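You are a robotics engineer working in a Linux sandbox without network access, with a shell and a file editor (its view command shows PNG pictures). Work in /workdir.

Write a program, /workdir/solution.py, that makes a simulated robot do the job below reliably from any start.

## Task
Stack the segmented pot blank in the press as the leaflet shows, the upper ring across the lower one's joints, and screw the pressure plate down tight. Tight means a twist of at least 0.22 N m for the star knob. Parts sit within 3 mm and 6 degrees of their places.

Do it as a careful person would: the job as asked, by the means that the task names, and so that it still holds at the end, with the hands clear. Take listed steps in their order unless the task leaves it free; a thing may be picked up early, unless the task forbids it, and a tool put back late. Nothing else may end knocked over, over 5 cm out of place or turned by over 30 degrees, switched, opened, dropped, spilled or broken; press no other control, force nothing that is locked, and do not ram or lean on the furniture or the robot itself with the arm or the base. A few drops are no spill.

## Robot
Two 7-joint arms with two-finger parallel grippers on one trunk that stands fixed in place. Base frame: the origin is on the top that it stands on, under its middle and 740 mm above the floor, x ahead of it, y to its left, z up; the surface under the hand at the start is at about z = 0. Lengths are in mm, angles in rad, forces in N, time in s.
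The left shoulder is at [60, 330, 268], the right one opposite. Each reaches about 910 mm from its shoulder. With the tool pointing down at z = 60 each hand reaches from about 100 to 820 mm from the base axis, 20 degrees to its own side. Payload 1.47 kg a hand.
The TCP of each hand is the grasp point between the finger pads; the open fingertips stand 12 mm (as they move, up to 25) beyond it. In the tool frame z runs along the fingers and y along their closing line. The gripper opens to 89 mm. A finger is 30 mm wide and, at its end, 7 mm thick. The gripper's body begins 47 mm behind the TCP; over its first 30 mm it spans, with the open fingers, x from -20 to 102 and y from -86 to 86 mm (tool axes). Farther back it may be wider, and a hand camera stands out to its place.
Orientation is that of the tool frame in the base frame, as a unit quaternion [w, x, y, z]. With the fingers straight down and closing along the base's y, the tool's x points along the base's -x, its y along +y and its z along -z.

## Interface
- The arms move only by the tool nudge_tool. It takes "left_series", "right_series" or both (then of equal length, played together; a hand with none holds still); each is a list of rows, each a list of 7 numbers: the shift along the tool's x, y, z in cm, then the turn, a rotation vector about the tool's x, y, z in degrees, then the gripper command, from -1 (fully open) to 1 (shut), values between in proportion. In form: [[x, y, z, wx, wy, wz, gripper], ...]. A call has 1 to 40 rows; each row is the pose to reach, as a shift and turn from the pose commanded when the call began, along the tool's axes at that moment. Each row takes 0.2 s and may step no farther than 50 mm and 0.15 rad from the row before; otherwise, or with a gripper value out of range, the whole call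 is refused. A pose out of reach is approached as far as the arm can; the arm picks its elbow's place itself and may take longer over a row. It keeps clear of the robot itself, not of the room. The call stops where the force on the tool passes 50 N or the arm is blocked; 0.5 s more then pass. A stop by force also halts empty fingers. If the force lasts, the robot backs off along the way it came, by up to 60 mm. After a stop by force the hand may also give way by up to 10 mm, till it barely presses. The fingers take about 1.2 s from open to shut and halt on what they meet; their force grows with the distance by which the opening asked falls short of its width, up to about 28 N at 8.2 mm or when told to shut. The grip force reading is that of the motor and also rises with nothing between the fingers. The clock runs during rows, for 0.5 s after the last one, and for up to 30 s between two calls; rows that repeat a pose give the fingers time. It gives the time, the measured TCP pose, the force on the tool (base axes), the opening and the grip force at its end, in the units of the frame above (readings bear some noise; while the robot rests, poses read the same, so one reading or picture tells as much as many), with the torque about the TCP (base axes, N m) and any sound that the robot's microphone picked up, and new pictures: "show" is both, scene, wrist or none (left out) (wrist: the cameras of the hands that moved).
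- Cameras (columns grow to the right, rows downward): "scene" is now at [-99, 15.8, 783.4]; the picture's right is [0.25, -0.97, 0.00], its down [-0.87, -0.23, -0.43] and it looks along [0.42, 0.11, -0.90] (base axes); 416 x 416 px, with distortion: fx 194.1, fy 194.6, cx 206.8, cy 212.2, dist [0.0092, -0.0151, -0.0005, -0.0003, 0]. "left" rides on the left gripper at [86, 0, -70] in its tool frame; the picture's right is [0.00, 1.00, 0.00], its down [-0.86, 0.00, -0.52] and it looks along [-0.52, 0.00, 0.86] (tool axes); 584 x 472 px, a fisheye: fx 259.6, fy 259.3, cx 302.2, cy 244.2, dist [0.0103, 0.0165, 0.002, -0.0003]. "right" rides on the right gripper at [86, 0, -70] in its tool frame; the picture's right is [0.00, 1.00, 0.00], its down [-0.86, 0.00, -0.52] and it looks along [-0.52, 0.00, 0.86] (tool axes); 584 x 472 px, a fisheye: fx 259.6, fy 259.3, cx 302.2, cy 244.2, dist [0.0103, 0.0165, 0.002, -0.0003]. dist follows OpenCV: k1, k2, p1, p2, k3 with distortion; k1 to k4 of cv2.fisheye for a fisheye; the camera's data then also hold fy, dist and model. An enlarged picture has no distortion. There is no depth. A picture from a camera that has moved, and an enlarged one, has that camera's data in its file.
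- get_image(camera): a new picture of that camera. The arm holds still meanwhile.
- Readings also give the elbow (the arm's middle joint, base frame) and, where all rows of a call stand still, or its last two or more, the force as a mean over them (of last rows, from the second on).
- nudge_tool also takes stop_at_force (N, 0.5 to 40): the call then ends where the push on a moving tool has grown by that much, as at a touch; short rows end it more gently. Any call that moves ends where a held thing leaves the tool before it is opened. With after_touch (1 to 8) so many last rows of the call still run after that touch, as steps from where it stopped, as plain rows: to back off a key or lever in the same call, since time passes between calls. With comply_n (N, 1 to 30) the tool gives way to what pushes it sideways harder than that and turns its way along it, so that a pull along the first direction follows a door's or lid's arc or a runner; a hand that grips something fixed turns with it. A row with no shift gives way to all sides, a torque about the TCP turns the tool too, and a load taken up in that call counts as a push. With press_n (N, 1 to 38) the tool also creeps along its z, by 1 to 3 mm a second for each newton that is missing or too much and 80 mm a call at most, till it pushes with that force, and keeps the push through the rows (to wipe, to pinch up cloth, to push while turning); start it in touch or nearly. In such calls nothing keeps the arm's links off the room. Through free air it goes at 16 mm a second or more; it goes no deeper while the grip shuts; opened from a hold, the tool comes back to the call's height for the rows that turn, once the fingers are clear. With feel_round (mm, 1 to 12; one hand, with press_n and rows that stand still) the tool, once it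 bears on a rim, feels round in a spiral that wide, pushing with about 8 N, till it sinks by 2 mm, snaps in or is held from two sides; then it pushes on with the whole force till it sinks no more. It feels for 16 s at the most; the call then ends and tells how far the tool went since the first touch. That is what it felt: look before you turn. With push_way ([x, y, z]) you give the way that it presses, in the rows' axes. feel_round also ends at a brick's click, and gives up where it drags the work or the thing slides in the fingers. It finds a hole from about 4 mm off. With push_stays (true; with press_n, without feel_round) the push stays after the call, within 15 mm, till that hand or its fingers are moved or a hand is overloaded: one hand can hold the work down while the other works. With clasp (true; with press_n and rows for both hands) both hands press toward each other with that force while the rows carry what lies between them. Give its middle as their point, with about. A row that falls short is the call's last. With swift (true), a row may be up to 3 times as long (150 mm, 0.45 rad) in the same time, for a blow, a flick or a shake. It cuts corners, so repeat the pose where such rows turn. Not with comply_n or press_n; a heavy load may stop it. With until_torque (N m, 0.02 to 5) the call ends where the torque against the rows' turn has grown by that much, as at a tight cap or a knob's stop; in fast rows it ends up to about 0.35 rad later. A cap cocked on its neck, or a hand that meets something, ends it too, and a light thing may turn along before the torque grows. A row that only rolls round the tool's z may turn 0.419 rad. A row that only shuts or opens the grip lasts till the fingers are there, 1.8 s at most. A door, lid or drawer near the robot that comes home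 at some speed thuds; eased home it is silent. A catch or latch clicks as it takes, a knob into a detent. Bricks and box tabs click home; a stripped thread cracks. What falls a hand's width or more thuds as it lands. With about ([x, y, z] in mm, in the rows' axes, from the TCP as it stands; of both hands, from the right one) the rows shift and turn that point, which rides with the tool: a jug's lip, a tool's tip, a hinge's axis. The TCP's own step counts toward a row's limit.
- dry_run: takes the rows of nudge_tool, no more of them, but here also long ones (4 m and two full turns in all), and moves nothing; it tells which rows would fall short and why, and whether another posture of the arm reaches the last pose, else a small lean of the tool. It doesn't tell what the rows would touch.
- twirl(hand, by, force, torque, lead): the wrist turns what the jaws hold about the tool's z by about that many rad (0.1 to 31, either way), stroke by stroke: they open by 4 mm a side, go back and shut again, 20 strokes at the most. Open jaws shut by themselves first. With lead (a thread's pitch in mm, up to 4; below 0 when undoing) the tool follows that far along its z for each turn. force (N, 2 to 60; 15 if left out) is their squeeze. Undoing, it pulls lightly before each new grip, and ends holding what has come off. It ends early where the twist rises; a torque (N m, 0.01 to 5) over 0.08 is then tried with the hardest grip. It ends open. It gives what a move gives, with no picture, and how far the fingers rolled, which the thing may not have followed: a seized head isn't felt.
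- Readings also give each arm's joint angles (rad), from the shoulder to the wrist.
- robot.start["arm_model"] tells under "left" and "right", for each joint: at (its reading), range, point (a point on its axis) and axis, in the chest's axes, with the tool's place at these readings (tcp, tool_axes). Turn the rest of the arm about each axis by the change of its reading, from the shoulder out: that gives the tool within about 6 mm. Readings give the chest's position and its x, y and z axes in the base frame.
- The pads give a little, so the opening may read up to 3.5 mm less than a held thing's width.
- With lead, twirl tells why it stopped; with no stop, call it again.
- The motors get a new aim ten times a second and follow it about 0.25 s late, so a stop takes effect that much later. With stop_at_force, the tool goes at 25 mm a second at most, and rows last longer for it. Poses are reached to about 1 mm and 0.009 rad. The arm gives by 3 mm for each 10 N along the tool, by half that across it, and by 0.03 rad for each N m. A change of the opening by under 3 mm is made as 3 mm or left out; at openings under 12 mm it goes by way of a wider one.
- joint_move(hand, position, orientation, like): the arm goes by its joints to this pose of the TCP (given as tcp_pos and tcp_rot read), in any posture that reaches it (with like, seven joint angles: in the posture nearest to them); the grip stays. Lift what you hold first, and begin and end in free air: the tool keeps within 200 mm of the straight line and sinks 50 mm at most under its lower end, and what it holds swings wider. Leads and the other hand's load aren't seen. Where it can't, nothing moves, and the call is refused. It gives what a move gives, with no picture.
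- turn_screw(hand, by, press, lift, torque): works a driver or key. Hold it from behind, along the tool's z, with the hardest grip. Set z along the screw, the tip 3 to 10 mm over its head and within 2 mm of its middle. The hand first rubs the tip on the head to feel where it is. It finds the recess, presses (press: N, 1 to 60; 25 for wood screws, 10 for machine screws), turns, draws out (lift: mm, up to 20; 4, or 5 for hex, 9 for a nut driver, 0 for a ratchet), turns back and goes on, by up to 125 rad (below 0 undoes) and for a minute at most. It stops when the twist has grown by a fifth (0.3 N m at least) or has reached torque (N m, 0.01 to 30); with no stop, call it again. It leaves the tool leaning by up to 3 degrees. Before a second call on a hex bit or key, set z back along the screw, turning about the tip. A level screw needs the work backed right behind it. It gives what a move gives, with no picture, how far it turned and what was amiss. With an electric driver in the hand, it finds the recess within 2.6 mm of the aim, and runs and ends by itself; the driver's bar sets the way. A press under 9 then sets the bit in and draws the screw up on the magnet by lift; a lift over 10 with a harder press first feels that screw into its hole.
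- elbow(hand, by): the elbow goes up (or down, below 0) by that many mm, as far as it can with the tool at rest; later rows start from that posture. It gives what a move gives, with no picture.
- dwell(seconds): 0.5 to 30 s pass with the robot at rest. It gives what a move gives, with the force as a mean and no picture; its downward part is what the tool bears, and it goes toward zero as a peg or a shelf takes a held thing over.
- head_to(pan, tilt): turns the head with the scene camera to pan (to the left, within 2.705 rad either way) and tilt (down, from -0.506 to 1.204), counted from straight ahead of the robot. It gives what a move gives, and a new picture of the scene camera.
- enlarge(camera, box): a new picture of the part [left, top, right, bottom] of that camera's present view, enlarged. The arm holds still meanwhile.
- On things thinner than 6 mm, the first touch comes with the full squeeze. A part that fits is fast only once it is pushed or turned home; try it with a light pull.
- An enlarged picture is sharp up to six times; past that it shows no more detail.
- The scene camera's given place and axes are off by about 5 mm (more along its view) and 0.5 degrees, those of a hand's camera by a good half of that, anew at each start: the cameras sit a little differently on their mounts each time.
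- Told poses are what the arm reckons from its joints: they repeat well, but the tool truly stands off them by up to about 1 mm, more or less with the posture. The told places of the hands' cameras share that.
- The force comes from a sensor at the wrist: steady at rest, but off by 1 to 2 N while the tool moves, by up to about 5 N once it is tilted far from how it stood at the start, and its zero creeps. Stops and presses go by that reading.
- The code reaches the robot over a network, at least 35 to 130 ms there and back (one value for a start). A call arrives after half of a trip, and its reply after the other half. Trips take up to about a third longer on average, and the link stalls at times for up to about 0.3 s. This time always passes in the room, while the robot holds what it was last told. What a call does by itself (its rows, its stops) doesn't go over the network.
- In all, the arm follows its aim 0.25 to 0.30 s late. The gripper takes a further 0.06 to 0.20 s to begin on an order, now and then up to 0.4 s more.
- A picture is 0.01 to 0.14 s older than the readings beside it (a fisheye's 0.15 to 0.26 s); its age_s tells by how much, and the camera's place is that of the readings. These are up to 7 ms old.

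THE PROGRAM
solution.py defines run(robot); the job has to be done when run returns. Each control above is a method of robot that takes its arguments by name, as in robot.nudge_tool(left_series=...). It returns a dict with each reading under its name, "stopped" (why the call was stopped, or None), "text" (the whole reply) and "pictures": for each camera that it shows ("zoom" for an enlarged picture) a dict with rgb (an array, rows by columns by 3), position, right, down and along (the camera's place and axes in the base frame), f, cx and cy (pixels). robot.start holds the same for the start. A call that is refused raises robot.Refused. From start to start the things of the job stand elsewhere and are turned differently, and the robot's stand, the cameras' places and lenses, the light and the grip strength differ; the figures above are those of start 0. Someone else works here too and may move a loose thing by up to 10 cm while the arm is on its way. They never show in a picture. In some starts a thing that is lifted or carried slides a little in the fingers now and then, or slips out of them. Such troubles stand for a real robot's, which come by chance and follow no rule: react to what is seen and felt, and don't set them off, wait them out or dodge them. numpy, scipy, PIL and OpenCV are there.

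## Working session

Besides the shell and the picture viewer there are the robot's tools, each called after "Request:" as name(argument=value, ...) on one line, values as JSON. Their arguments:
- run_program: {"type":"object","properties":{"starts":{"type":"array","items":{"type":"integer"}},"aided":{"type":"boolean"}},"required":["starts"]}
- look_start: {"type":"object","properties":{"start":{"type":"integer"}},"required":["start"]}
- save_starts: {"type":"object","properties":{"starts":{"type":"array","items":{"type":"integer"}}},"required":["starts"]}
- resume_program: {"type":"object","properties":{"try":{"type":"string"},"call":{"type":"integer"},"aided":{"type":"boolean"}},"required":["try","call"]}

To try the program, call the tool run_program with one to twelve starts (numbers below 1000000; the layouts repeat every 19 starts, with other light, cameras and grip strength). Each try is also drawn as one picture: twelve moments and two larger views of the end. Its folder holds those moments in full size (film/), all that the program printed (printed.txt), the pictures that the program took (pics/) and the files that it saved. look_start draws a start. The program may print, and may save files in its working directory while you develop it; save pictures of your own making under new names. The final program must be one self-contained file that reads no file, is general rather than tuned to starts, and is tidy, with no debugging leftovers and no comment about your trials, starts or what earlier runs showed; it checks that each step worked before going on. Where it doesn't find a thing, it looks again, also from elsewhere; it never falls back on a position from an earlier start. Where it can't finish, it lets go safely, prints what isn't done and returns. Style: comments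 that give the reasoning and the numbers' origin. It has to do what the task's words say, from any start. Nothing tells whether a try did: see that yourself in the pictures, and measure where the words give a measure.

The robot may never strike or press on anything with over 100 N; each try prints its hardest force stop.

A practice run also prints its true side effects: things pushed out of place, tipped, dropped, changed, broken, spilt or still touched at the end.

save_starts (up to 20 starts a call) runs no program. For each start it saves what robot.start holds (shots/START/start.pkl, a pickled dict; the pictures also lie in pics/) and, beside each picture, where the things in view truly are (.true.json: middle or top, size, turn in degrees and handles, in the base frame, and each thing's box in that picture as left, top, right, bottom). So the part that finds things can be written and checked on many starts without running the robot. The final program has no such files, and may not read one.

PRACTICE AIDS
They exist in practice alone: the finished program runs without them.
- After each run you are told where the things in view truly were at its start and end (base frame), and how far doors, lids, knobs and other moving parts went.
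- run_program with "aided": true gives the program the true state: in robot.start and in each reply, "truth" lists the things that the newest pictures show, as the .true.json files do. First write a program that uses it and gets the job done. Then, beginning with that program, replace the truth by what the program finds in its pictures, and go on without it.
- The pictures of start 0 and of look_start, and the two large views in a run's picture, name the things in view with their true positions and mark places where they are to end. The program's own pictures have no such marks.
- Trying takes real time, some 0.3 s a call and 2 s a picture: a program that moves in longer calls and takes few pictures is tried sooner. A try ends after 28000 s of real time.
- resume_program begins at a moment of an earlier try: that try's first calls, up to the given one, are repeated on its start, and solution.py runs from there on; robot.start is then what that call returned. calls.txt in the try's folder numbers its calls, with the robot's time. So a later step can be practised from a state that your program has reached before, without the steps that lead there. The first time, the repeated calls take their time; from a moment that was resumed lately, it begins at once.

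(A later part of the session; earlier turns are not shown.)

Request:
run_program(starts=[1,6,4])

```text
start 1: the program crashed; ended at 741 s after 572 calls; force stops 0; side effects: none; picture: runs/013_start1/film.png
truly, at the start (base frame, mm): walnut segment middle [467.0, 184.0, 11.0], turned 23.0 degrees; walnut segment middle [364.0, -112.0, 11.0], turned 70.0 degrees; maple segment middle [386.0, 495.0, 11.0], turned 80.0 degrees; maple segment middle [103.0, -137.0, 11.0], turned 112.0 degrees; padauk segment middle [442.0, -202.0, 11.0], turned 48.0 degrees; padauk segment middle [349.0, 382.0, 11.0], turned 55.0 degrees; walnut segment middle [291.0, -137.0, 11.0], turned -106.0 degrees; walnut segment middle [208.0, -90.0, 11.0], turned 37.0 degrees; maple segment middle [197.0, 251.0, 11.0], turned -16.0 degrees; maple segment middle [285.0, -249.0, 11.0], turned 141.0 degrees; padauk segment middle [350.0, 189.0, 11.0], turned -86.0 degrees; padauk segment middle [196.0, 26.0, 11.0], turned -147.0 degrees; pressure plate middle [410.0, -415.0, 16.0], turned 76.0 degrees; star knob middle [183.0, 350.0, 12.0], turned -66.0 degrees; leaflet middle [620.0, 52.0, 133.0], turned -90.0 degrees
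truly, at the end (base frame, mm): walnut segment middle [394.0, 66.0, 51.0], turned 120.0 degrees; walnut segment middle [400.0, 40.0, 29.0], turned 90.0 degrees; maple segment middle [351.0, 91.0, 51.0], turned -180.0 degrees; padauk segment middle [325.0, 84.0, 29.0], turned -150.0 degrees; walnut segment middle [300.0, 40.0, 29.0], turned -90.0 degrees; walnut segment middle [306.0, 13.0, 51.0], turned -60.0 degrees; padauk segment middle [393.0, 14.0, 51.0], turned -120.0 degrees; padauk segment middle [305.0, 64.0, 51.0], turned -120.0 degrees; pressure plate middle [350.0, 40.0, 78.0], turned 68.0 degrees; star knob middle [182.0, 350.0, 12.0], turned -67.0 degrees; cork guard middle [275.0, 685.0, 12.0], turned 90.0 degrees; steel spike middle [410.0, 690.0, 52.0], turned 90.0 degrees; cork guard middle [275.0, 740.0, 12.0], turned 90.0 degrees; steel spike middle [410.0, 730.0, 52.0], turned 90.0 degrees; drilled spike block middle [410.0, 750.0, 14.0], turned -90.0 degrees; steel spike middle [410.0, 770.0, 52.0], turned 90.0 degrees
second padauk segment of the lower ring: the padauk slipped out of the fingers
second walnut segment of the upper ring: the walnut lies otherwise than it seemed to
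first padauk segment of the upper ring: the first padauk segment of the upper ring met something above its place
first padauk segment of the upper ring: the padauk slipped out of the fingers
second padauk segment of the upper ring: what lies there is no padauk
star knob: the left arm may not go there: it found no way there; nothing moved
star knob: the left arm may not go there: it found no way there; nothing moved
star knob: the right arm may not go there: it found no way there; nothing moved
star knob: what lies there is no knob
star knob: the left arm may not go there: it found no way there; nothing moved
star knob: the fingers missed the knob
star knob: what lies there is no knob
star knob: the left arm may not go there: it found no way there; nothing moved
Traceback (most recent call last):
  File "solution.py", line 1504, in run
    job.fill(place)
    ~~~~~~~~^^^^^^^
  File "solution.py", line 1496, in fill
    raise Trouble(f"the {place.title} could not be set in its place")
<run_path>.Trouble: the star knob could not be set in its place

start 6: the program crashed; ended at 632 s after 469 calls; force stops 0; side effects: segment is still touched; picture: runs/013_start6/film.png
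truly, at the start (base frame, mm): walnut segment middle [466.0, -77.0, 11.0], turned 83.0 degrees; walnut segment middle [155.0, -96.0, 11.0], turned 59.0 degrees; maple segment middle [376.0, 178.0, 11.0], turned -6.0 degrees; maple segment middle [422.0, -222.0, 11.0], turned -6.0 degrees; padauk segment middle [365.0, -313.0, 11.0], turned 155.0 degrees; padauk segment middle [366.0, -130.0, 11.0], turned -45.0 degrees; walnut segment middle [195.0, -14.0, 11.0], turned -154.0 degrees; walnut segment middle [65.0, -162.0, 11.0], turned 90.0 degrees; maple segment middle [281.0, 430.0, 11.0], turned -21.0 degrees; maple segment middle [289.0, -214.0, 11.0], turned -119.0 degrees; padauk segment middle [149.0, 69.0, 11.0], turned -21.0 degrees; padauk segment middle [557.0, 271.0, 11.0], turned -95.0 degrees; pressure plate middle [271.0, -455.0, 16.0], turned -121.0 degrees; star knob middle [301.0, 242.0, 12.0], turned 12.0 degrees; leaflet middle [628.0, -34.0, 133.0], turned -91.0 degrees
truly, at the end (base frame, mm): walnut segment middle [307.0, -36.0, 51.0], turned -60.0 degrees; walnut segment middle [400.0, -11.0, 29.0], turned 90.0 degrees; maple segment middle [324.0, -53.0, 29.0], turned -30.0 degrees; maple segment middle [376.0, 33.0, 29.0], turned 149.0 degrees; padauk segment middle [325.0, 34.0, 29.0], turned -150.0 degrees; padauk segment middle [366.0, -130.0, 11.0], turned -45.0 degrees; walnut segment middle [300.0, -9.0, 29.0], turned -90.0 degrees; walnut segment middle [395.0, 15.0, 51.0], turned 120.0 degrees; maple segment middle [281.0, 430.0, 11.0], turned -21.0 degrees; maple segment middle [350.0, 46.0, 81.0], turned 180.0 degrees; padauk segment middle [375.0, -54.0, 29.0], turned 30.0 degrees; padauk segment middle [557.0, 271.0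, 11.0], turned -95.0 degrees; pressure plate middle [271.0, -455.0, 16.0], turned -121.0 degrees; star knob middle [301.0, 242.0, 12.0], turned 12.0 degrees; leaflet middle [628.0, -34.0, 133.0], turned -91.0 degrees
first walnut segment of the upper ring: the walnut is not where it was
first maple segment of the upper ring: the first maple segment of the upper ring met something above its place
first maple segment of the upper ring: the first maple segment of the upper ring met something above its place
first maple segment of the upper ring: the first maple segment of the upper ring met something above its place
first maple segment of the upper ring: the first maple segment of the upper ring met something above its place
first maple segment of the upper ring: the first maple segment of the upper ring met something above its place
first maple segment of the upper ring: the first maple segment of the upper ring met something above its place
first maple segment of the upper ring: the first maple segment of the upper ring met something above its place
first maple segment of the upper ring: the maple has shifted too far in the fingers
Traceback (most recent call last):
  File "solution.py", line 1504, in run
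    job.fill(place)
    ~~~~~~~~^^^^^^^
  File "solution.py", line 1496, in fill
    raise Trouble(f"the {place.title} could not be set in its place")
<run_path>.Trouble: the first maple segment of the upper ring could not be set in its place

start 4: the program crashed; ended at 1002 s after 716 calls; force stops 0; side effects: none; picture: runs/013_start4/film.png
truly, at the start (base frame, mm): walnut segment middle [522.0, 453.0, 11.0], turned -128.0 degrees; walnut segment middle [200.0, -13.0, 11.0], turned 22.0 degrees; maple segment middle [121.0, 417.0, 11.0], turned 158.0 degrees; maple segment middle [174.0, -135.0, 11.0], turned 75.0 degrees; padauk segment middle [151.0, 87.0, 11.0], turned 21.0 degrees; padauk segment middle [367.0, 302.0, 11.0], turned -100.0 degrees; walnut segment middle [276.0, -217.0, 11.0], turned -16.0 degrees; walnut segment middle [449.0, -169.0, 11.0], turned -146.0 degrees; maple segment middle [280.0, 408.0, 11.0], turned 153.0 degrees; maple segment middle [388.0, -82.0, 11.0], turned -28.0 degrees; padauk segment middle [484.0, 201.0, 11.0], turned -80.0 degrees; padauk segment middle [200.0, 191.0, 11.0], turned 74.0 degrees; pressure plate middle [340.0, -369.0, 16.0], turned -72.0 degrees; star knob middle [400.0, 460.0, 12.0], turned -157.0 degrees; leaflet middle [625.0, 74.0, 133.0], turned -88.0 degrees
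truly, at the end (base frame, mm): walnut segment middle [305.0, 63.0, 51.0], turned -61.0 degrees; maple segment middle [352.0, 148.0, 51.0], turned 165.0 degrees; maple segment middle [376.0, 134.0, 29.0], turned 150.0 degrees; padauk segment middle [394.0, 64.0, 51.0], turned 60.0 degrees; walnut segment middle [300.0, 90.0, 29.0], turned -90.0 degrees; walnut segment middle [396.0, 115.0, 51.0], turned 116.0 degrees; maple segment middle [325.0, 47.0, 29.0], turned -30.0 degrees; padauk segment middle [306.0, 116.0, 51.0], turned -120.0 degrees; padauk segment middle [325.0, 134.0, 29.0], turned -150.0 degrees; pressure plate middle [350.0, 90.0, 78.0], turned -134.0 degrees; star knob middle [397.0, 460.0, 12.0], turned -157.0 degrees; drilled spike block middle [410.0, 800.0, 14.0], turned -90.0 degrees; leaflet middle [625.0, 74.0, 133.0], turned -88.0 degrees
first walnut segment of the upper ring: the fingers missed the walnut
first maple segment of the upper ring: the first maple segment of the upper ring met something above its place
second maple segment of the upper ring: the left arm may not go there: it found no way there; nothing moved
second maple segment of the upper ring: the right arm may not go there: it found no way there; nothing moved
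second padauk segment of the upper ring: the second padauk segment of the upper ring met something above its place
second padauk segment of the upper ring: the second padauk segment of the upper ring met something above its place
second padauk segment of the upper ring: the second padauk segment of the upper ring met something above its place
second padauk segment of the upper ring: the second padauk segment of the upper ring met something above its place
second padauk segment of the upper ring: the second padauk segment of the upper ring met something above its place
star knob: the fingers missed the knob
star knob: the fingers missed the knob
star knob: the fingers missed the knob
star knob: the fingers missed the knob
star knob: the fingers missed the knob
star knob: what lies there is no knob
star knob: the fingers missed the knob
star knob: the fingers missed the knob
Traceback (most recent call last):
  File "solution.py", line 1504, in run
    job.fill(place)
    ~~~~~~~~^^^^^^^
  File "solution.py", line 1496, in fill
    raise Trouble(f"the {place.title} could not be set in its place")
<run_path>.Trouble: the star knob could not be set in its place
```

```bash
cd /workdir; ls; ls runs | tail -20; wc -l src/*.py
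```

```text
dev
pics
runs
shots
solution.py
src
start0
010_start10
010_start3
010_start4
010_start5
010_start6
010_start7
010_start8
010_start9
011_start11
011_start12
011_start13
011_start14
011_start15
011_start16
011_start17
011_start18
012_start1
013_start1
013_start4
013_start6
  155 src/10_geometry.py
  101 src/15_shapes.py
  297 src/20_vision.py
  133 src/30_arm.py
  239 src/40_motion.py
  139 src/50_plan.py
  132 src/60_bench.py
  302 src/70_job.py
 1498 total
```

```bash
cd /workdir; cat src/00*.py src/10_geometry.py src/15_shapes.py 2>/dev/null
```

```text
"""Stacks the segmented pot blank in the press and screws the pressure plate down.

Lengths are in mm, angles in rad, forces in N, all in the base frame unless said otherwise.
"""
from functools import cached_property
from itertools import product

import cv2
import numpy as np
from scipy.spatial.transform import Rotation

# ------------------------------------------------------------------------------------------------
# The kit, as measured in close pictures from several sides
# ------------------------------------------------------------------------------------------------
SEG_LENGTH, SEG_WIDTH, SEG_HEIGHT = 71.0, 24.0, 22.0
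RING_RADIUS = 50.0                      # from the rod to a segment's middle, and to a label's
LABEL_SIZE = (14.0, 36.0)
BOARD_HALF, BOARD_TOP = 95.0, 18.0
FENCE_HEIGHT = 4.0                      # the sloped walls of the channel that takes the lower ring
ROD_RADIUS, ROD_TOP, ROD_PITCH = 5.0, 108.0, 1.5
PLATE_RADIUS, PLATE_THICK, HUB_RADIUS, HUB_TOP, PLATE_BORE = 66.0, 12.0, 20.0, 32.0, 5.4
KNOB_HEIGHT, KNOB_WIDTH = 24.0, 40.0    # the width is that across two pairs of its six lobes
LEAFLET_HALF, LEAFLET_DEPTH, LEAFLET_TOP, LEAFLET_LEAN = 210.0, 193.0, 265.0, 0.47

# The leaflet: pairs go in this order on their labels, then in the same order on top, where each
# wood lies 30 degrees anticlockwise (from above) of its lower self, across a joint.
WOODS = ("walnut", "maple", "padauk")
UPPER_TURN = np.radians(30)

HANDS = ("left", "right")
UP = np.array([0.0, 0.0, 1.0])


class Trouble(Exception):
    """A step went wrong; it may be tried again."""


class Slipped(Trouble):
    def __init__(self, pick):
        super().__init__(f"the {pick.part.name} slipped out of the fingers")
        self.pick = pick


class Unreachable(Trouble):
    """An arm could not get to a pose; another grip or the other arm may do."""


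# ------------------------------------------------------------------------------------------------
# Geometry
# ------------------------------------------------------------------------------------------------
def turn(vector):
    return Rotation.from_rotvec(vector).as_matrix()


def turn_z(angle):
    return turn([0.0, 0.0, angle])


def turn_between(a, b):
    """The rotation vector that takes the axes a to the axes b, given along a."""
    return Rotation.from_matrix(a.T @ b).as_rotvec()


def wrap(angle, period=2 * np.pi):
    return (angle + period / 2) % period - period / 2


def heading(angle):
    return np.array([np.cos(angle), np.sin(angle), 0.0])


def azimuth(vector):
    return np.arctan2(vector[1], vector[0])


def norm(vectors):
    return np.linalg.norm(vectors, axis=-1)


def unit(vectors):
    return vectors / (norm(vectors)[..., None] + 1e-12)


def pose(place=(0.0, 0.0, 0.0), axes=np.eye(3)):
    matrix = np.eye(4)
    matrix[:3, :3], matrix[:3, 3] = axes, place
    return matrix


def level_pose(x, y, z, yaw):
    return pose((x, y, z), turn_z(yaw))


def shifted(matrix, by):
    return pose(by) @ matrix


def inverse(matrix):
    return np.linalg.inv(matrix)


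def apply(matrix, points):
    return np.asarray(points, float) @ matrix[:3, :3].T + matrix[:3, 3]


def tool_axes(camera_side, lean=0.0):
    """Fingers down, the camera towards that azimuth, the body leaning to the camera's side."""
    return turn_z(camera_side) @ np.diag([1.0, -1.0, -1.0]) @ turn([0.0, -lean, 0.0])


def rectangle(x0, x1, y0, y1):
    return np.array([[x0, y0], [x1, y0], [x1, y1], [x0, y1]], float)


def circle(radius, corners=36):
    angles = np.arange(corners) * 2 * np.pi / corners
    return np.c_[radius * np.cos(angles), radius * np.sin(angles)]


def at_height(outline, z):
    return np.c_[outline, np.full(len(outline), z)]


class Prism:
    """A convex, anticlockwise outline drawn out from one height to another, set at a pose."""

    def __init__(self, outline, bottom, top, frame=np.eye(4)):
        self.outline, self.bottom, self.top, self.frame = outline, bottom, top, frame
        sides = np.roll(outline, -1, axis=0) - outline
        normals = unit(np.c_[sides[:, 1], -sides[:, 0]])
        self.normals = np.vstack([at_height(normals, 0.0), UP, -UP])
        self.offsets = np.r_[(normals * outline).sum(1), top, -bottom]

    def moved(self, frame):
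        return Prism(self.outline, self.bottom, self.top, frame @ self.frame)

    def corners(self):
        return apply(self.frame, np.vstack([at_height(self.outline, z) for z in (self.bottom, self.top)]))

    def distance(self, points):
        """Distance from the nearest face's plane: exact over a face, too small past an edge."""
        return (apply(inverse(self.frame), points) @ self.normals.T - self.offsets).max(-1)

    def hides(self, eye, points, shrink):
        """Whether the lines of sight from the eye to the points pass through the shrunk prism."""
        back = inverse(self.frame)
        eye, points = apply(back, eye), apply(back, points)
        rates = (points - eye) @ self.normals.T
        rates[np.abs(rates) < 1e-9] = 1e-9
        crossings = (self.offsets - shrink - self.normals @ eye) / rates
        enter = np.where(rates < 0, crossings, 0.0).max(1)
        leave = np.where(rates > 0, crossings, 1.0).min(1)
        return np.maximum(enter, 0.0) < np.minimum(leave, 1.0)


# ------------------------------------------------------------------------------------------------
# The shapes of the things
# ------------------------------------------------------------------------------------------------
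BEVEL = 0.8     # the wood's edges are eased: its outline shows this far from the top and the bottom


def straight_edges(outline, z, spacing):
    """Rows of a point and a direction along the outline's sides, sparing the corners."""
    corners = at_height(outline, z)
    rows = []
    for a, b in zip(corners, np.roll(corners, -1, axis=0)):
        length = norm(b - a)
        steps = np.linspace(2.5, length - 2.5, int(length / spacing) + 1)
        rows.append(np.c_[a + steps[:, None] * unit(b - a), np.tile(unit(b - a), (len(steps), 1))])
    return np.vstack(rows)


def round_edges(outline, z):
    return np.c_[at_height(outline, z), at_height(unit(np.roll(outline, -1, 0) - np.roll(outline, 1, 0)), 0.0)]


def six_lobes(radius, swing, corners):
    return circle(1.0, corners) * (radius + swing * np.cos(np.arange(corners) * 12 * np.pi / corners))[:, None]


def hexagon(apothem):
    return circle(apothem / np.cos(np.pi / 6), 6) @ turn_z(np.pi / 6)[:2, :2].T


class Shape:
    """A thing in its own frame: its bulk, its clear edges, and the turn after which it repeats."""

    def __init__(self, solids, edges, period, rests=(np.eye(4),)):
        self.solids, self.edges, self.period, self.rests = solids, np.vstack(edges), period, rests

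    def at(self, frame):
        return [solid.moved(frame) for solid in self.solids]

    def seen_from(self, frame):
        """The same shape, told in other axes, in which its own frame is this one."""
        edges = np.c_[apply(frame, self.edges[:, :3]), self.edges[:, 3:] @ frame[:3, :3].T]
        return Shape(self.at(frame), [edges], self.period)


# A segment lies along its x with the long side towards -y. One that fell may rest on a side.
SHORT_HALF = SEG_LENGTH / 2 - SEG_WIDTH * np.tan(np.pi / 6)
TRAPEZOID = np.array([[-SEG_LENGTH / 2, -SEG_WIDTH / 2], [SEG_LENGTH / 2, -SEG_WIDTH / 2],
                      [SHORT_HALF, SEG_WIDTH / 2], [-SHORT_HALF, SEG_WIDTH / 2]])
SEGMENT = Shape(
    [Prism(TRAPEZOID, 0, SEG_HEIGHT)],
    [straight_edges(TRAPEZOID, z, 2.5) for z in (BEVEL, SEG_HEIGHT - BEVEL)], 2 * np.pi,
    [np.eye(4)] + [pose((0, side * SEG_HEIGHT / 2, SEG_WIDTH / 2), turn([side * np.pi / 2, 0, 0])) for side in (1, -1)])

PLATE = Shape(
    [Prism(circle(PLATE_RADIUS), 0, PLATE_THICK), Prism(circle(HUB_RADIUS, 24), PLATE_THICK, HUB_TOP)],
    [round_edges(circle(PLATE_RADIUS, 72), z) for z in (BEVEL, PLATE_THICK - BEVEL)]
    + [round_edges(circle(HUB_RADIUS, 36), HUB_TOP - BEVEL), round_edges(circle(PLATE_BORE, 18), HUB_TOP)], 0.01)

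KNOB = Shape(
    [Prism(circle(KNOB_WIDTH / 2 / np.cos(np.pi / 6), 6), 0, KNOB_HEIGHT)],
    [round_edges(six_lobes(19.9, 1.0, 60), KNOB_HEIGHT), round_edges(six_lobes(6.5, 0.3, 24), KNOB_HEIGHT)], np.pi / 3)

# The press's frame lies on the bench under the rod, with x towards a walnut label.
BOARD_OUTLINE = rectangle(-BOARD_HALF, BOARD_HALF, -BOARD_HALF, BOARD_HALF)
LABEL_EDGES = straight_edges(rectangle(-0.5, 0.5, -0.5, 0.5) * LABEL_SIZE + [RING_RADIUS, 0], BOARD_TOP, 6)
PRESS = Shape(
    [Prism(BOARD_OUTLINE, 0, BOARD_TOP), Prism(circle(ROD_RADIUS, 12), BOARD_TOP, ROD_TOP)],
    [straight_edges(BOARD_OUTLINE * (1 - 0.4 / BOARD_HALF), BOARD_TOP - 1.2, 6),
     round_edges(circle(ROD_RADIUS - 1, 16), ROD_TOP)]
    + [LABEL_EDGES @ np.kron(np.eye(2), turn_z(i * np.pi / 3).T) for i in range(6)], np.pi / 2)

# The leaflet is a tent of card; its frame lies at the middle of the front foot, with x to the back.
SIDEWAYS = pose(axes=np.array([[0, 0, 1], [1, 0, 0], [0, 1, 0]]))       # draws an outline in y and z out along x
LEAFLET = Prism(np.array([[-LEAFLET_DEPTH, 0], [0, 0], [-LEAFLET_TOP * np.tan(LEAFLET_LEAN), LEAFLET_TOP],
                          [-LEAFLET_DEPTH, LEAFLET_TOP]]), -LEAFLET_HALF, LEAFLET_HALF,
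                pose(axes=turn_z(np.pi / 2)) @ SIDEWAYS)


class Part:
    """A loose part: its name (a wood, plate or knob), where it was last seen, and how well."""

    def __init__(self, name, frame, doubt=0.0):
        self.name, self.frame, self.doubt = name, frame, doubt
        self.shape = {"plate": PLATE, "knob": KNOB}.get(name, SEGMENT)
        self.failed = set()         # the ways to take it that came to nothing where it now lies

    @property
    def middle(self):
        return apply(self.frame, UP * self.shape.solids[-1].top / 2)

    @property
    def flat(self):
        return self.frame[2, 2] > 0.9

    def solids(self):
        return self.shape.at(self.frame)

    def overlaps(self, other):
        """Whether the two would lie in each other, so that they are one thing seen twice."""
        reach = max(PLATE_RADIUS if part.shape is PLATE else SEG_WIDTH for part in (self, other))
        return norm(self.middle - other.middle) < reach - 2
```

```bash
cd /workdir; cat src/70_job.py
```

```text
# ------------------------------------------------------------------------------------------------
# Handling the parts
# ------------------------------------------------------------------------------------------------
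TRIES = 8           # for each part


class Job(Rig):
    def __init__(self, robot):
        super().__init__(robot)
        self.held = None        # the pick by which a part is in a hand

    def call(self, name, **arguments):
        reply = super().call(name, **arguments)
        if self.held and self.held.arm.opening < self.held.grip.width - 5:      # the pads give by up to 3.5 mm
            pick, self.held = self.held, None
            pick.arm.load, pick.arm.aim = NO_LOAD, pick.arm.tcp.copy()
            raise Slipped(pick)
        return reply

    # Choosing -----------------------------------------------------------------------------------
    def entry(self, arm, place, grip):
        """The postures for bringing a part to its place by this grip, and the spin of a round one."""
        spins = [0.0]
        if place.name not in WOODS:
            # The wrist has the most room to turn with the camera pointing away from the shoulder.
            away = azimuth(arm.press[:3, 3] - arm.kinematics.shoulder)
            spins = away - azimuth((arm.press @ grip.frame)[:3, 0]) + np.array([0.0, 0.8, -0.8])
        solids = self.solids(rod=False)
        for spin in spins:
            postures = arm.postures_for([frame @ grip.frame for frame in way_in(place, arm.press, spin)],
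                                        grip.width, solids, False)
            if postures:
                return postures, spin
        return [], 0.0

    def direct_pick(self, parts, place):
        """The easiest way to take one of these parts straight to the place, or None."""
        picks = [Pick(self, arm, part, grip) for part in parts if part.flat for grip in plain_grips(part, place.leans)
                 for arm in self.arms.values() if arm.press is not None]
        best, least = None, np.inf
        for pick in sorted(picks, key=lambda pick: pick.cost):
            if pick.cost >= least:
                break
            postures = self.entry(pick.arm, place, pick.grip)[0]
            # An upright hand needs the least room between the neighbours.
            cost = pick.cost + postures[0][0] + 4 * abs(pick.grip.tag[1] - place.leans[0]) if postures else np.inf
            if cost < least:
                best, least = pick, cost
        return best

    def awkward_pick(self, parts):
        for rank in range(2):
            picks = [Pick(self, arm, part, grip) for part in parts for group in awkward_grips(part)[rank:rank + 1]
                     for grip in group for arm in self.arms.values()]
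            picks = [pick for pick in picks if pick.postures]
            if picks:
                return min(picks, key=lambda pick: pick.cost + abs(pick.grip.tag[1]))
        return None

    def free_spot(self, pick, place):
        """A near spot where the held part can be set down and then be taken well."""
        arm, part = pick.arm, pick.part
        x, y = np.meshgrid(np.arange(150, 520, 30), np.arange(self.span[0], self.span[1], 30))
        spots = np.c_[x.ravel(), y.ravel(), np.full(x.size, 5.0)]
        room = np.min([solid.distance(spots) for solid in self.solids()], axis=0)
        reach = np.min([norm((spots - each.kinematics.shoulder)[:, :2]) for each in self.arms.values()], axis=0)
        room -= PLATE_RADIUS if part.shape is PLATE else SEG_LENGTH / 2
        costs = norm(spots - arm.tcp[:3, 3]) + 8 * np.maximum(0, 45 - room) + 3 * np.maximum(0, 300 - reach)
        spots = spots[[i for i in np.argsort(costs) if room[i] > 15][:40:4]]
        axes = arm.tcp[:3, :3] @ pick.grip.frame[:3, :3].T
        lying = turn_z(azimuth(axes[:, 0])) @ pick.rest
        fallback = None
        for rolls in ([0.0],) if pick.rest[2, 2] > 0.9 else ([TIP_BACK, -TIP_BACK], [0.0]):
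            for spot, spin, roll in product(spots, np.radians([0, 45, -45, 90, -90, 135, -135, 180]), rolls):
                there = on_bench(part, turn_z(spin) @ lying @ turn([roll, 0, 0]), *spot[:2])
                down = Pick(self, arm, there, pick.grip)
                if down.cost < 4 + 3 * abs(roll):
                    fallback = fallback or down
                    if place is None or not there.flat or self.direct_pick([there], place):
                        return down
        if fallback is None:
            raise Trouble(f"there is no free spot for the {part.name}")
        return fallback

    # Taking and setting down ----------------------------------------------------------------------
    def take(self, pick):
        arm, part, grip = pick.arm, pick.part, pick.grip
        arm.set_opening(pick.opening)
        part.failed.add(pick.tag)           # until it has worked
        arm.travel(pick.postures)
        expected = part.frame
        view = arm.look()
        self.take_in(view)
        if part not in self.loose:
            raise Trouble(f"the {part.name} is not where it was")
        part.frame, share = self.measure(view, part, (5, 3, 1.5))
        debug("pick", part.name, arm.hand, grip.tag, pick.opening, pick.cost, part.frame, share)
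        if share < 0.4:
            self.loose.remove(part)
            raise Trouble(f"what lies there is no {part.name}")
        # A round part looks the same after a sixth of a turn; keep the turn that the grip counts from.
        spin = azimuth(part.frame[:3, 0]) - azimuth(expected[:3, 0])
        if part.shape is not SEGMENT:
            part.frame = part.frame @ level_pose(0, 0, 0, wrap(spin, part.shape.period) - spin)
        tool = part.frame @ grip.frame
        change = inverse(expected @ grip.frame) @ tool
        if norm(change[:3, 3]) > 15 or norm(turn_between(np.eye(3), change[:3, :3])) > 0.3 or pad_gap(
                tool, pick.opening, self.solids(without=part)) < 0.5:
            raise Trouble(f"the {part.name} lies otherwise than it seemed to")

        above = shifted(tool, 20 * UP)      # the fingertips just clear the part
        if not arm.can_move(tool):
            raise Unreachable(f"the {arm.hand} arm may not go down to the {part.name}")
        if arm.feel(above, step=10):
            raise Trouble(f"the hand met something above the {part.name}")
        arm.settle(above[:3, 3])
        if arm.feel(shifted(arm.aim, -20 * UP), step=4) and arm.tcp[2, 3] > tool[2, 3] + 2:
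            raise Trouble(f"the fingers met something at the {part.name}")
        arm.settle(tool[:3, 3], guard=TOUCH)
        arm.set_opening(0)
        debug("gripped", arm.opening, arm.tcp[:3, 3] - tool[:3, 3], arm.force)
        if not -4 < arm.opening - grip.width < 3:
            arm.set_opening(pick.opening)
            raise Trouble(f"the fingers missed the {part.name}")
        self.loose.remove(part)
        part.failed.clear()
        self.held, arm.load = pick, load_balls(part, grip.frame)
        arm.shift(HOVER * UP)

    def measure(self, view, part, reaches):
        """A part's frame by its edges, if it lies level at the height that it is thought to."""
        upright = np.abs(part.frame[2, :3]) > 0.9       # which of its own axes points up
        spreads = np.r_[np.where(upright, 1e-3, 4), np.where(upright, 1e-5 if part.shape is PLATE else 0.15, 1e-5)]
        return fit_edges([view], part.shape, part.frame, spreads, reaches, self.solids(without=part))

    def let_go(self, spare):
        arm, self.held = self.held.arm, None
        arm.load = NO_LOAD
        arm.set_opening(arm.opening + spare)

    def put_aside(self, place):
        """Sets the held part down on the bench; a segment that lay on its side is tipped back."""
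        pick = self.held
        arm = pick.arm
        down = self.free_spot(pick, place)
        tool = down.part.frame @ pick.grip.frame
        arm.travel(down.postures)
        arm.feel(shifted(tool, 12 * UP), step=10)
        arm.feel(shifted(tool, -5 * UP), step=2)
        debug("put aside", down.part.frame, arm.tcp[:3, 3] - tool[:3, 3])
        self.let_go(down.opening - pick.grip.width)
        arm.shift(-25 * arm.aim[:3, 2], step=5)
        arm.shift(HOVER * UP)
        self.take_in(arm.look())

    # Into the press ---------------------------------------------------------------------------------
    def line_up(self, place, spin):
        """Measures the held part and the press in one picture; gives the tool's pose at the seat.

        Whatever the arm or the camera are still off by, they are off by for both alike.
        """
        arm, part, grip = self.held.arm, self.held.part, self.held.grip
        part.frame = arm.tcp @ inverse(grip.frame)
        view = arm.look()
        # Between the pads it can only slide along them and turn about their closing line.
        in_tool = inverse(grip.frame)
        shape = part.shape.seen_from(in_tool)
        tool, share = fit_edges([view], shape, arm.tcp, (4, 0.5, 4, 0.01, 0.15, 0.01), (8, 5, 3, 1.5))
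        part.frame = tool @ in_tool
        press, press_share = fit_edges([view], PRESS, arm.press, (1, 1, 1e-3, 1e-5, 1e-5, 0.003), (2.5, 1.5),
                                       [solid for each in (part, *self.placed.values()) for solid in each.solids()])
        debug("line up", place.title, "slid", inverse(arm.tcp) @ tool, share, "press", inverse(arm.press) @ press, press_share)
        if share < 0.4:
            raise Trouble(f"the {part.name} has shifted too far in the fingers")
        grip.frame = inverse(part.frame) @ arm.tcp
        return way_in(place, press if press_share > 0.5 else arm.press, spin)[2] @ grip.frame

    def bring(self, place):
        """Carries the held part to just above its place; gives the tool's pose at the seat."""
        arm, grip = self.held.arm, self.held.grip
        postures, spin = self.entry(arm, place, grip)
        arm.travel(postures)
        if arm.feel(way_in(place, arm.press, spin)[1] @ grip.frame, step=10):
            raise Trouble(f"the {place.name} met something on its way in")
        return self.line_up(place, spin)

    def seat_segment(self, place):
        arm, part = self.held.arm, self.held.part
        tool = self.bring(place)
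        outward = self.press[:3, :3] @ place.outward
        # The ring's joints are half a millimetre wide, but a segment is a wedge: 3 mm farther out it
        # has 2 mm on either side. So it goes down out there, to just above what bears it, and then in.
        clear = (2 + FENCE_HEIGHT * (place in LOWER_RING)) * UP
        out = shifted(tool, 3 * outward + clear)
        arm.move(shifted(out, (arm.aim[2, 3] - out[2, 3]) * UP), guard=TOUCH, step=5)
        if arm.feel(out, step=4) and arm.tcp[2, 3] > out[2, 3] + 1.5:
            raise Trouble(f"the {place.title} met something above its place")
        debug("out", arm.tcp[:3, 3] - out[:3, 3], arm.force)
        if not arm.move(shifted(tool, clear), guard=TOUCH, step=1):
            arm.settle(tool[:3, 3], guard=TOUCH)
        debug("in", arm.tcp[:3, 3] - tool[:3, 3], arm.force)
        arm.shift(-clear - 2 * UP, guard=TOUCH, step=1)
        if arm.tcp[2, 3] > tool[2, 3] + 1.5:
            arm.feel(shifted(arm.aim, (tool[2, 3] - 2 - arm.aim[2, 3]) * UP), step=1)
        debug("down", arm.tcp[:3, 3] - tool[:3, 3], arm.force)
        if arm.tcp[2, 3] > tool[2, 3] + 3:
            raise Trouble(f"the {place.title} does not go down")
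        self.let_go(4.5)
        debug("open", arm.opening, arm.force)
        part.frame = arm.press @ place.frame
        self.placed[place] = part
        arm.shift(30 * UP, step=10)
        arm.shift(45 * outward + 25 * UP)
        self.inspect(arm)

    def inspect(self, arm):
        view = arm.look()
        press, share = fit_edges([view], PRESS, arm.press, (1, 1, 1e-3, 1e-5, 1e-5, 0.003), (2.5, 1.5),
                                 [solid for each in self.placed.values() for solid in each.solids()])
        for place, part in self.placed.items():
            frame, share = self.measure(view, part, (3, 2, 1.2))
            debug("   ", place.title, inverse(press @ place.frame) @ frame, share)

    def seat_plate(self, place):
        arm, part = self.held.arm, self.held.part
        tool = self.bring(place)
        above = shifted(tool, (arm.aim[2, 3] - tool[2, 3]) * UP)
        arm.move(above)
        arm.settle(tool[:3, 3])
        arm.feel(shifted(arm.aim, -14 * UP), step=1.5)
        debug("on rod", arm.tcp[:3, 3] - tool[:3, 3], arm.force)
        arm.feel(shifted(arm.aim, (tool[2, 3] - arm.aim[2, 3] + 4) * UP), step=4)
        debug("on rod", arm.tcp[:3, 3] - tool[:3, 3], arm.force)
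        arm.shift(-6 * UP, guard=TOUCH, step=1)
        debug("down", arm.tcp[:3, 3] - tool[:3, 3], arm.force)
        self.let_go(12)
        part.frame = arm.press @ place.frame
        self.placed[place] = part
        arm.shift(HOVER * UP)

    def seat_knob(self, place):
        arm, part = self.held.arm, self.held.part
        tool = self.bring(place)
        above = shifted(tool, (arm.aim[2, 3] - tool[2, 3]) * UP)
        arm.move(above)
        arm.settle(tool[:3, 3])
        arm.feel(shifted(arm.aim, -14 * UP), step=1)
        debug("on rod", arm.tcp[:3, 3] - tool[:3, 3], arm.force)
        self.held, arm.load = None, NO_LOAD
        for _ in range(4):
            reply = self.call("twirl", hand=arm.hand, by=25, lead=ROD_PITCH, torque=0.35, force=20)
            debug(reply["text"][:600], arm.tcp[:3, 3] - tool[:3, 3])
        arm.aim = arm.tcp.copy()
        arm.set_opening(60)
        arm.shift(HOVER * UP)
        self.placed[place] = part

    def recover(self, place, trouble):
        """Gets the hands clear and empty."""
        for arm in self.arms.values():
            if arm.tcp[2, 3] < 110:
                arm.shift((110 - arm.tcp[2, 3]) * UP)
        if self.held:
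            self.put_aside(place)
        elif isinstance(trouble, Slipped):
            arm = trouble.pick.arm
            arm.set_opening(40)
            self.take_in(arm.look())

    def fill(self, place):
        seat = {"plate": self.seat_plate, "knob": self.seat_knob}.get(place.name, self.seat_segment)
        trouble = None
        for _ in range(TRIES):
            try:
                if trouble:
                    self.recover(place, trouble)
                    trouble = None
                if not self.lying(place.name):
                    self.search(place.name)
                pick = self.direct_pick(self.lying(place.name), place)
                if pick:
                    self.take(pick)
                    return seat(place)
                pick = self.awkward_pick(self.lying(place.name))
                if not pick:
                    raise Trouble(f"no {place.name} can be taken")
                self.take(pick)
                self.put_aside(place)
            except Trouble as caught:
                trouble = caught
                print(f"{place.title}: {trouble}")
        raise Trouble(f"the {place.title} could not be set in its place")


def run(robot):
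    job = Job(robot)
    job.survey()
    debug([(part.name, part.middle.round()) for part in job.loose])
    for place in [*LOWER_RING, *UPPER_RING, PLATE_PLACE, KNOB_PLACE]:
        job.fill(place)
    for arm in job.arms.values():
        arm.park()
```

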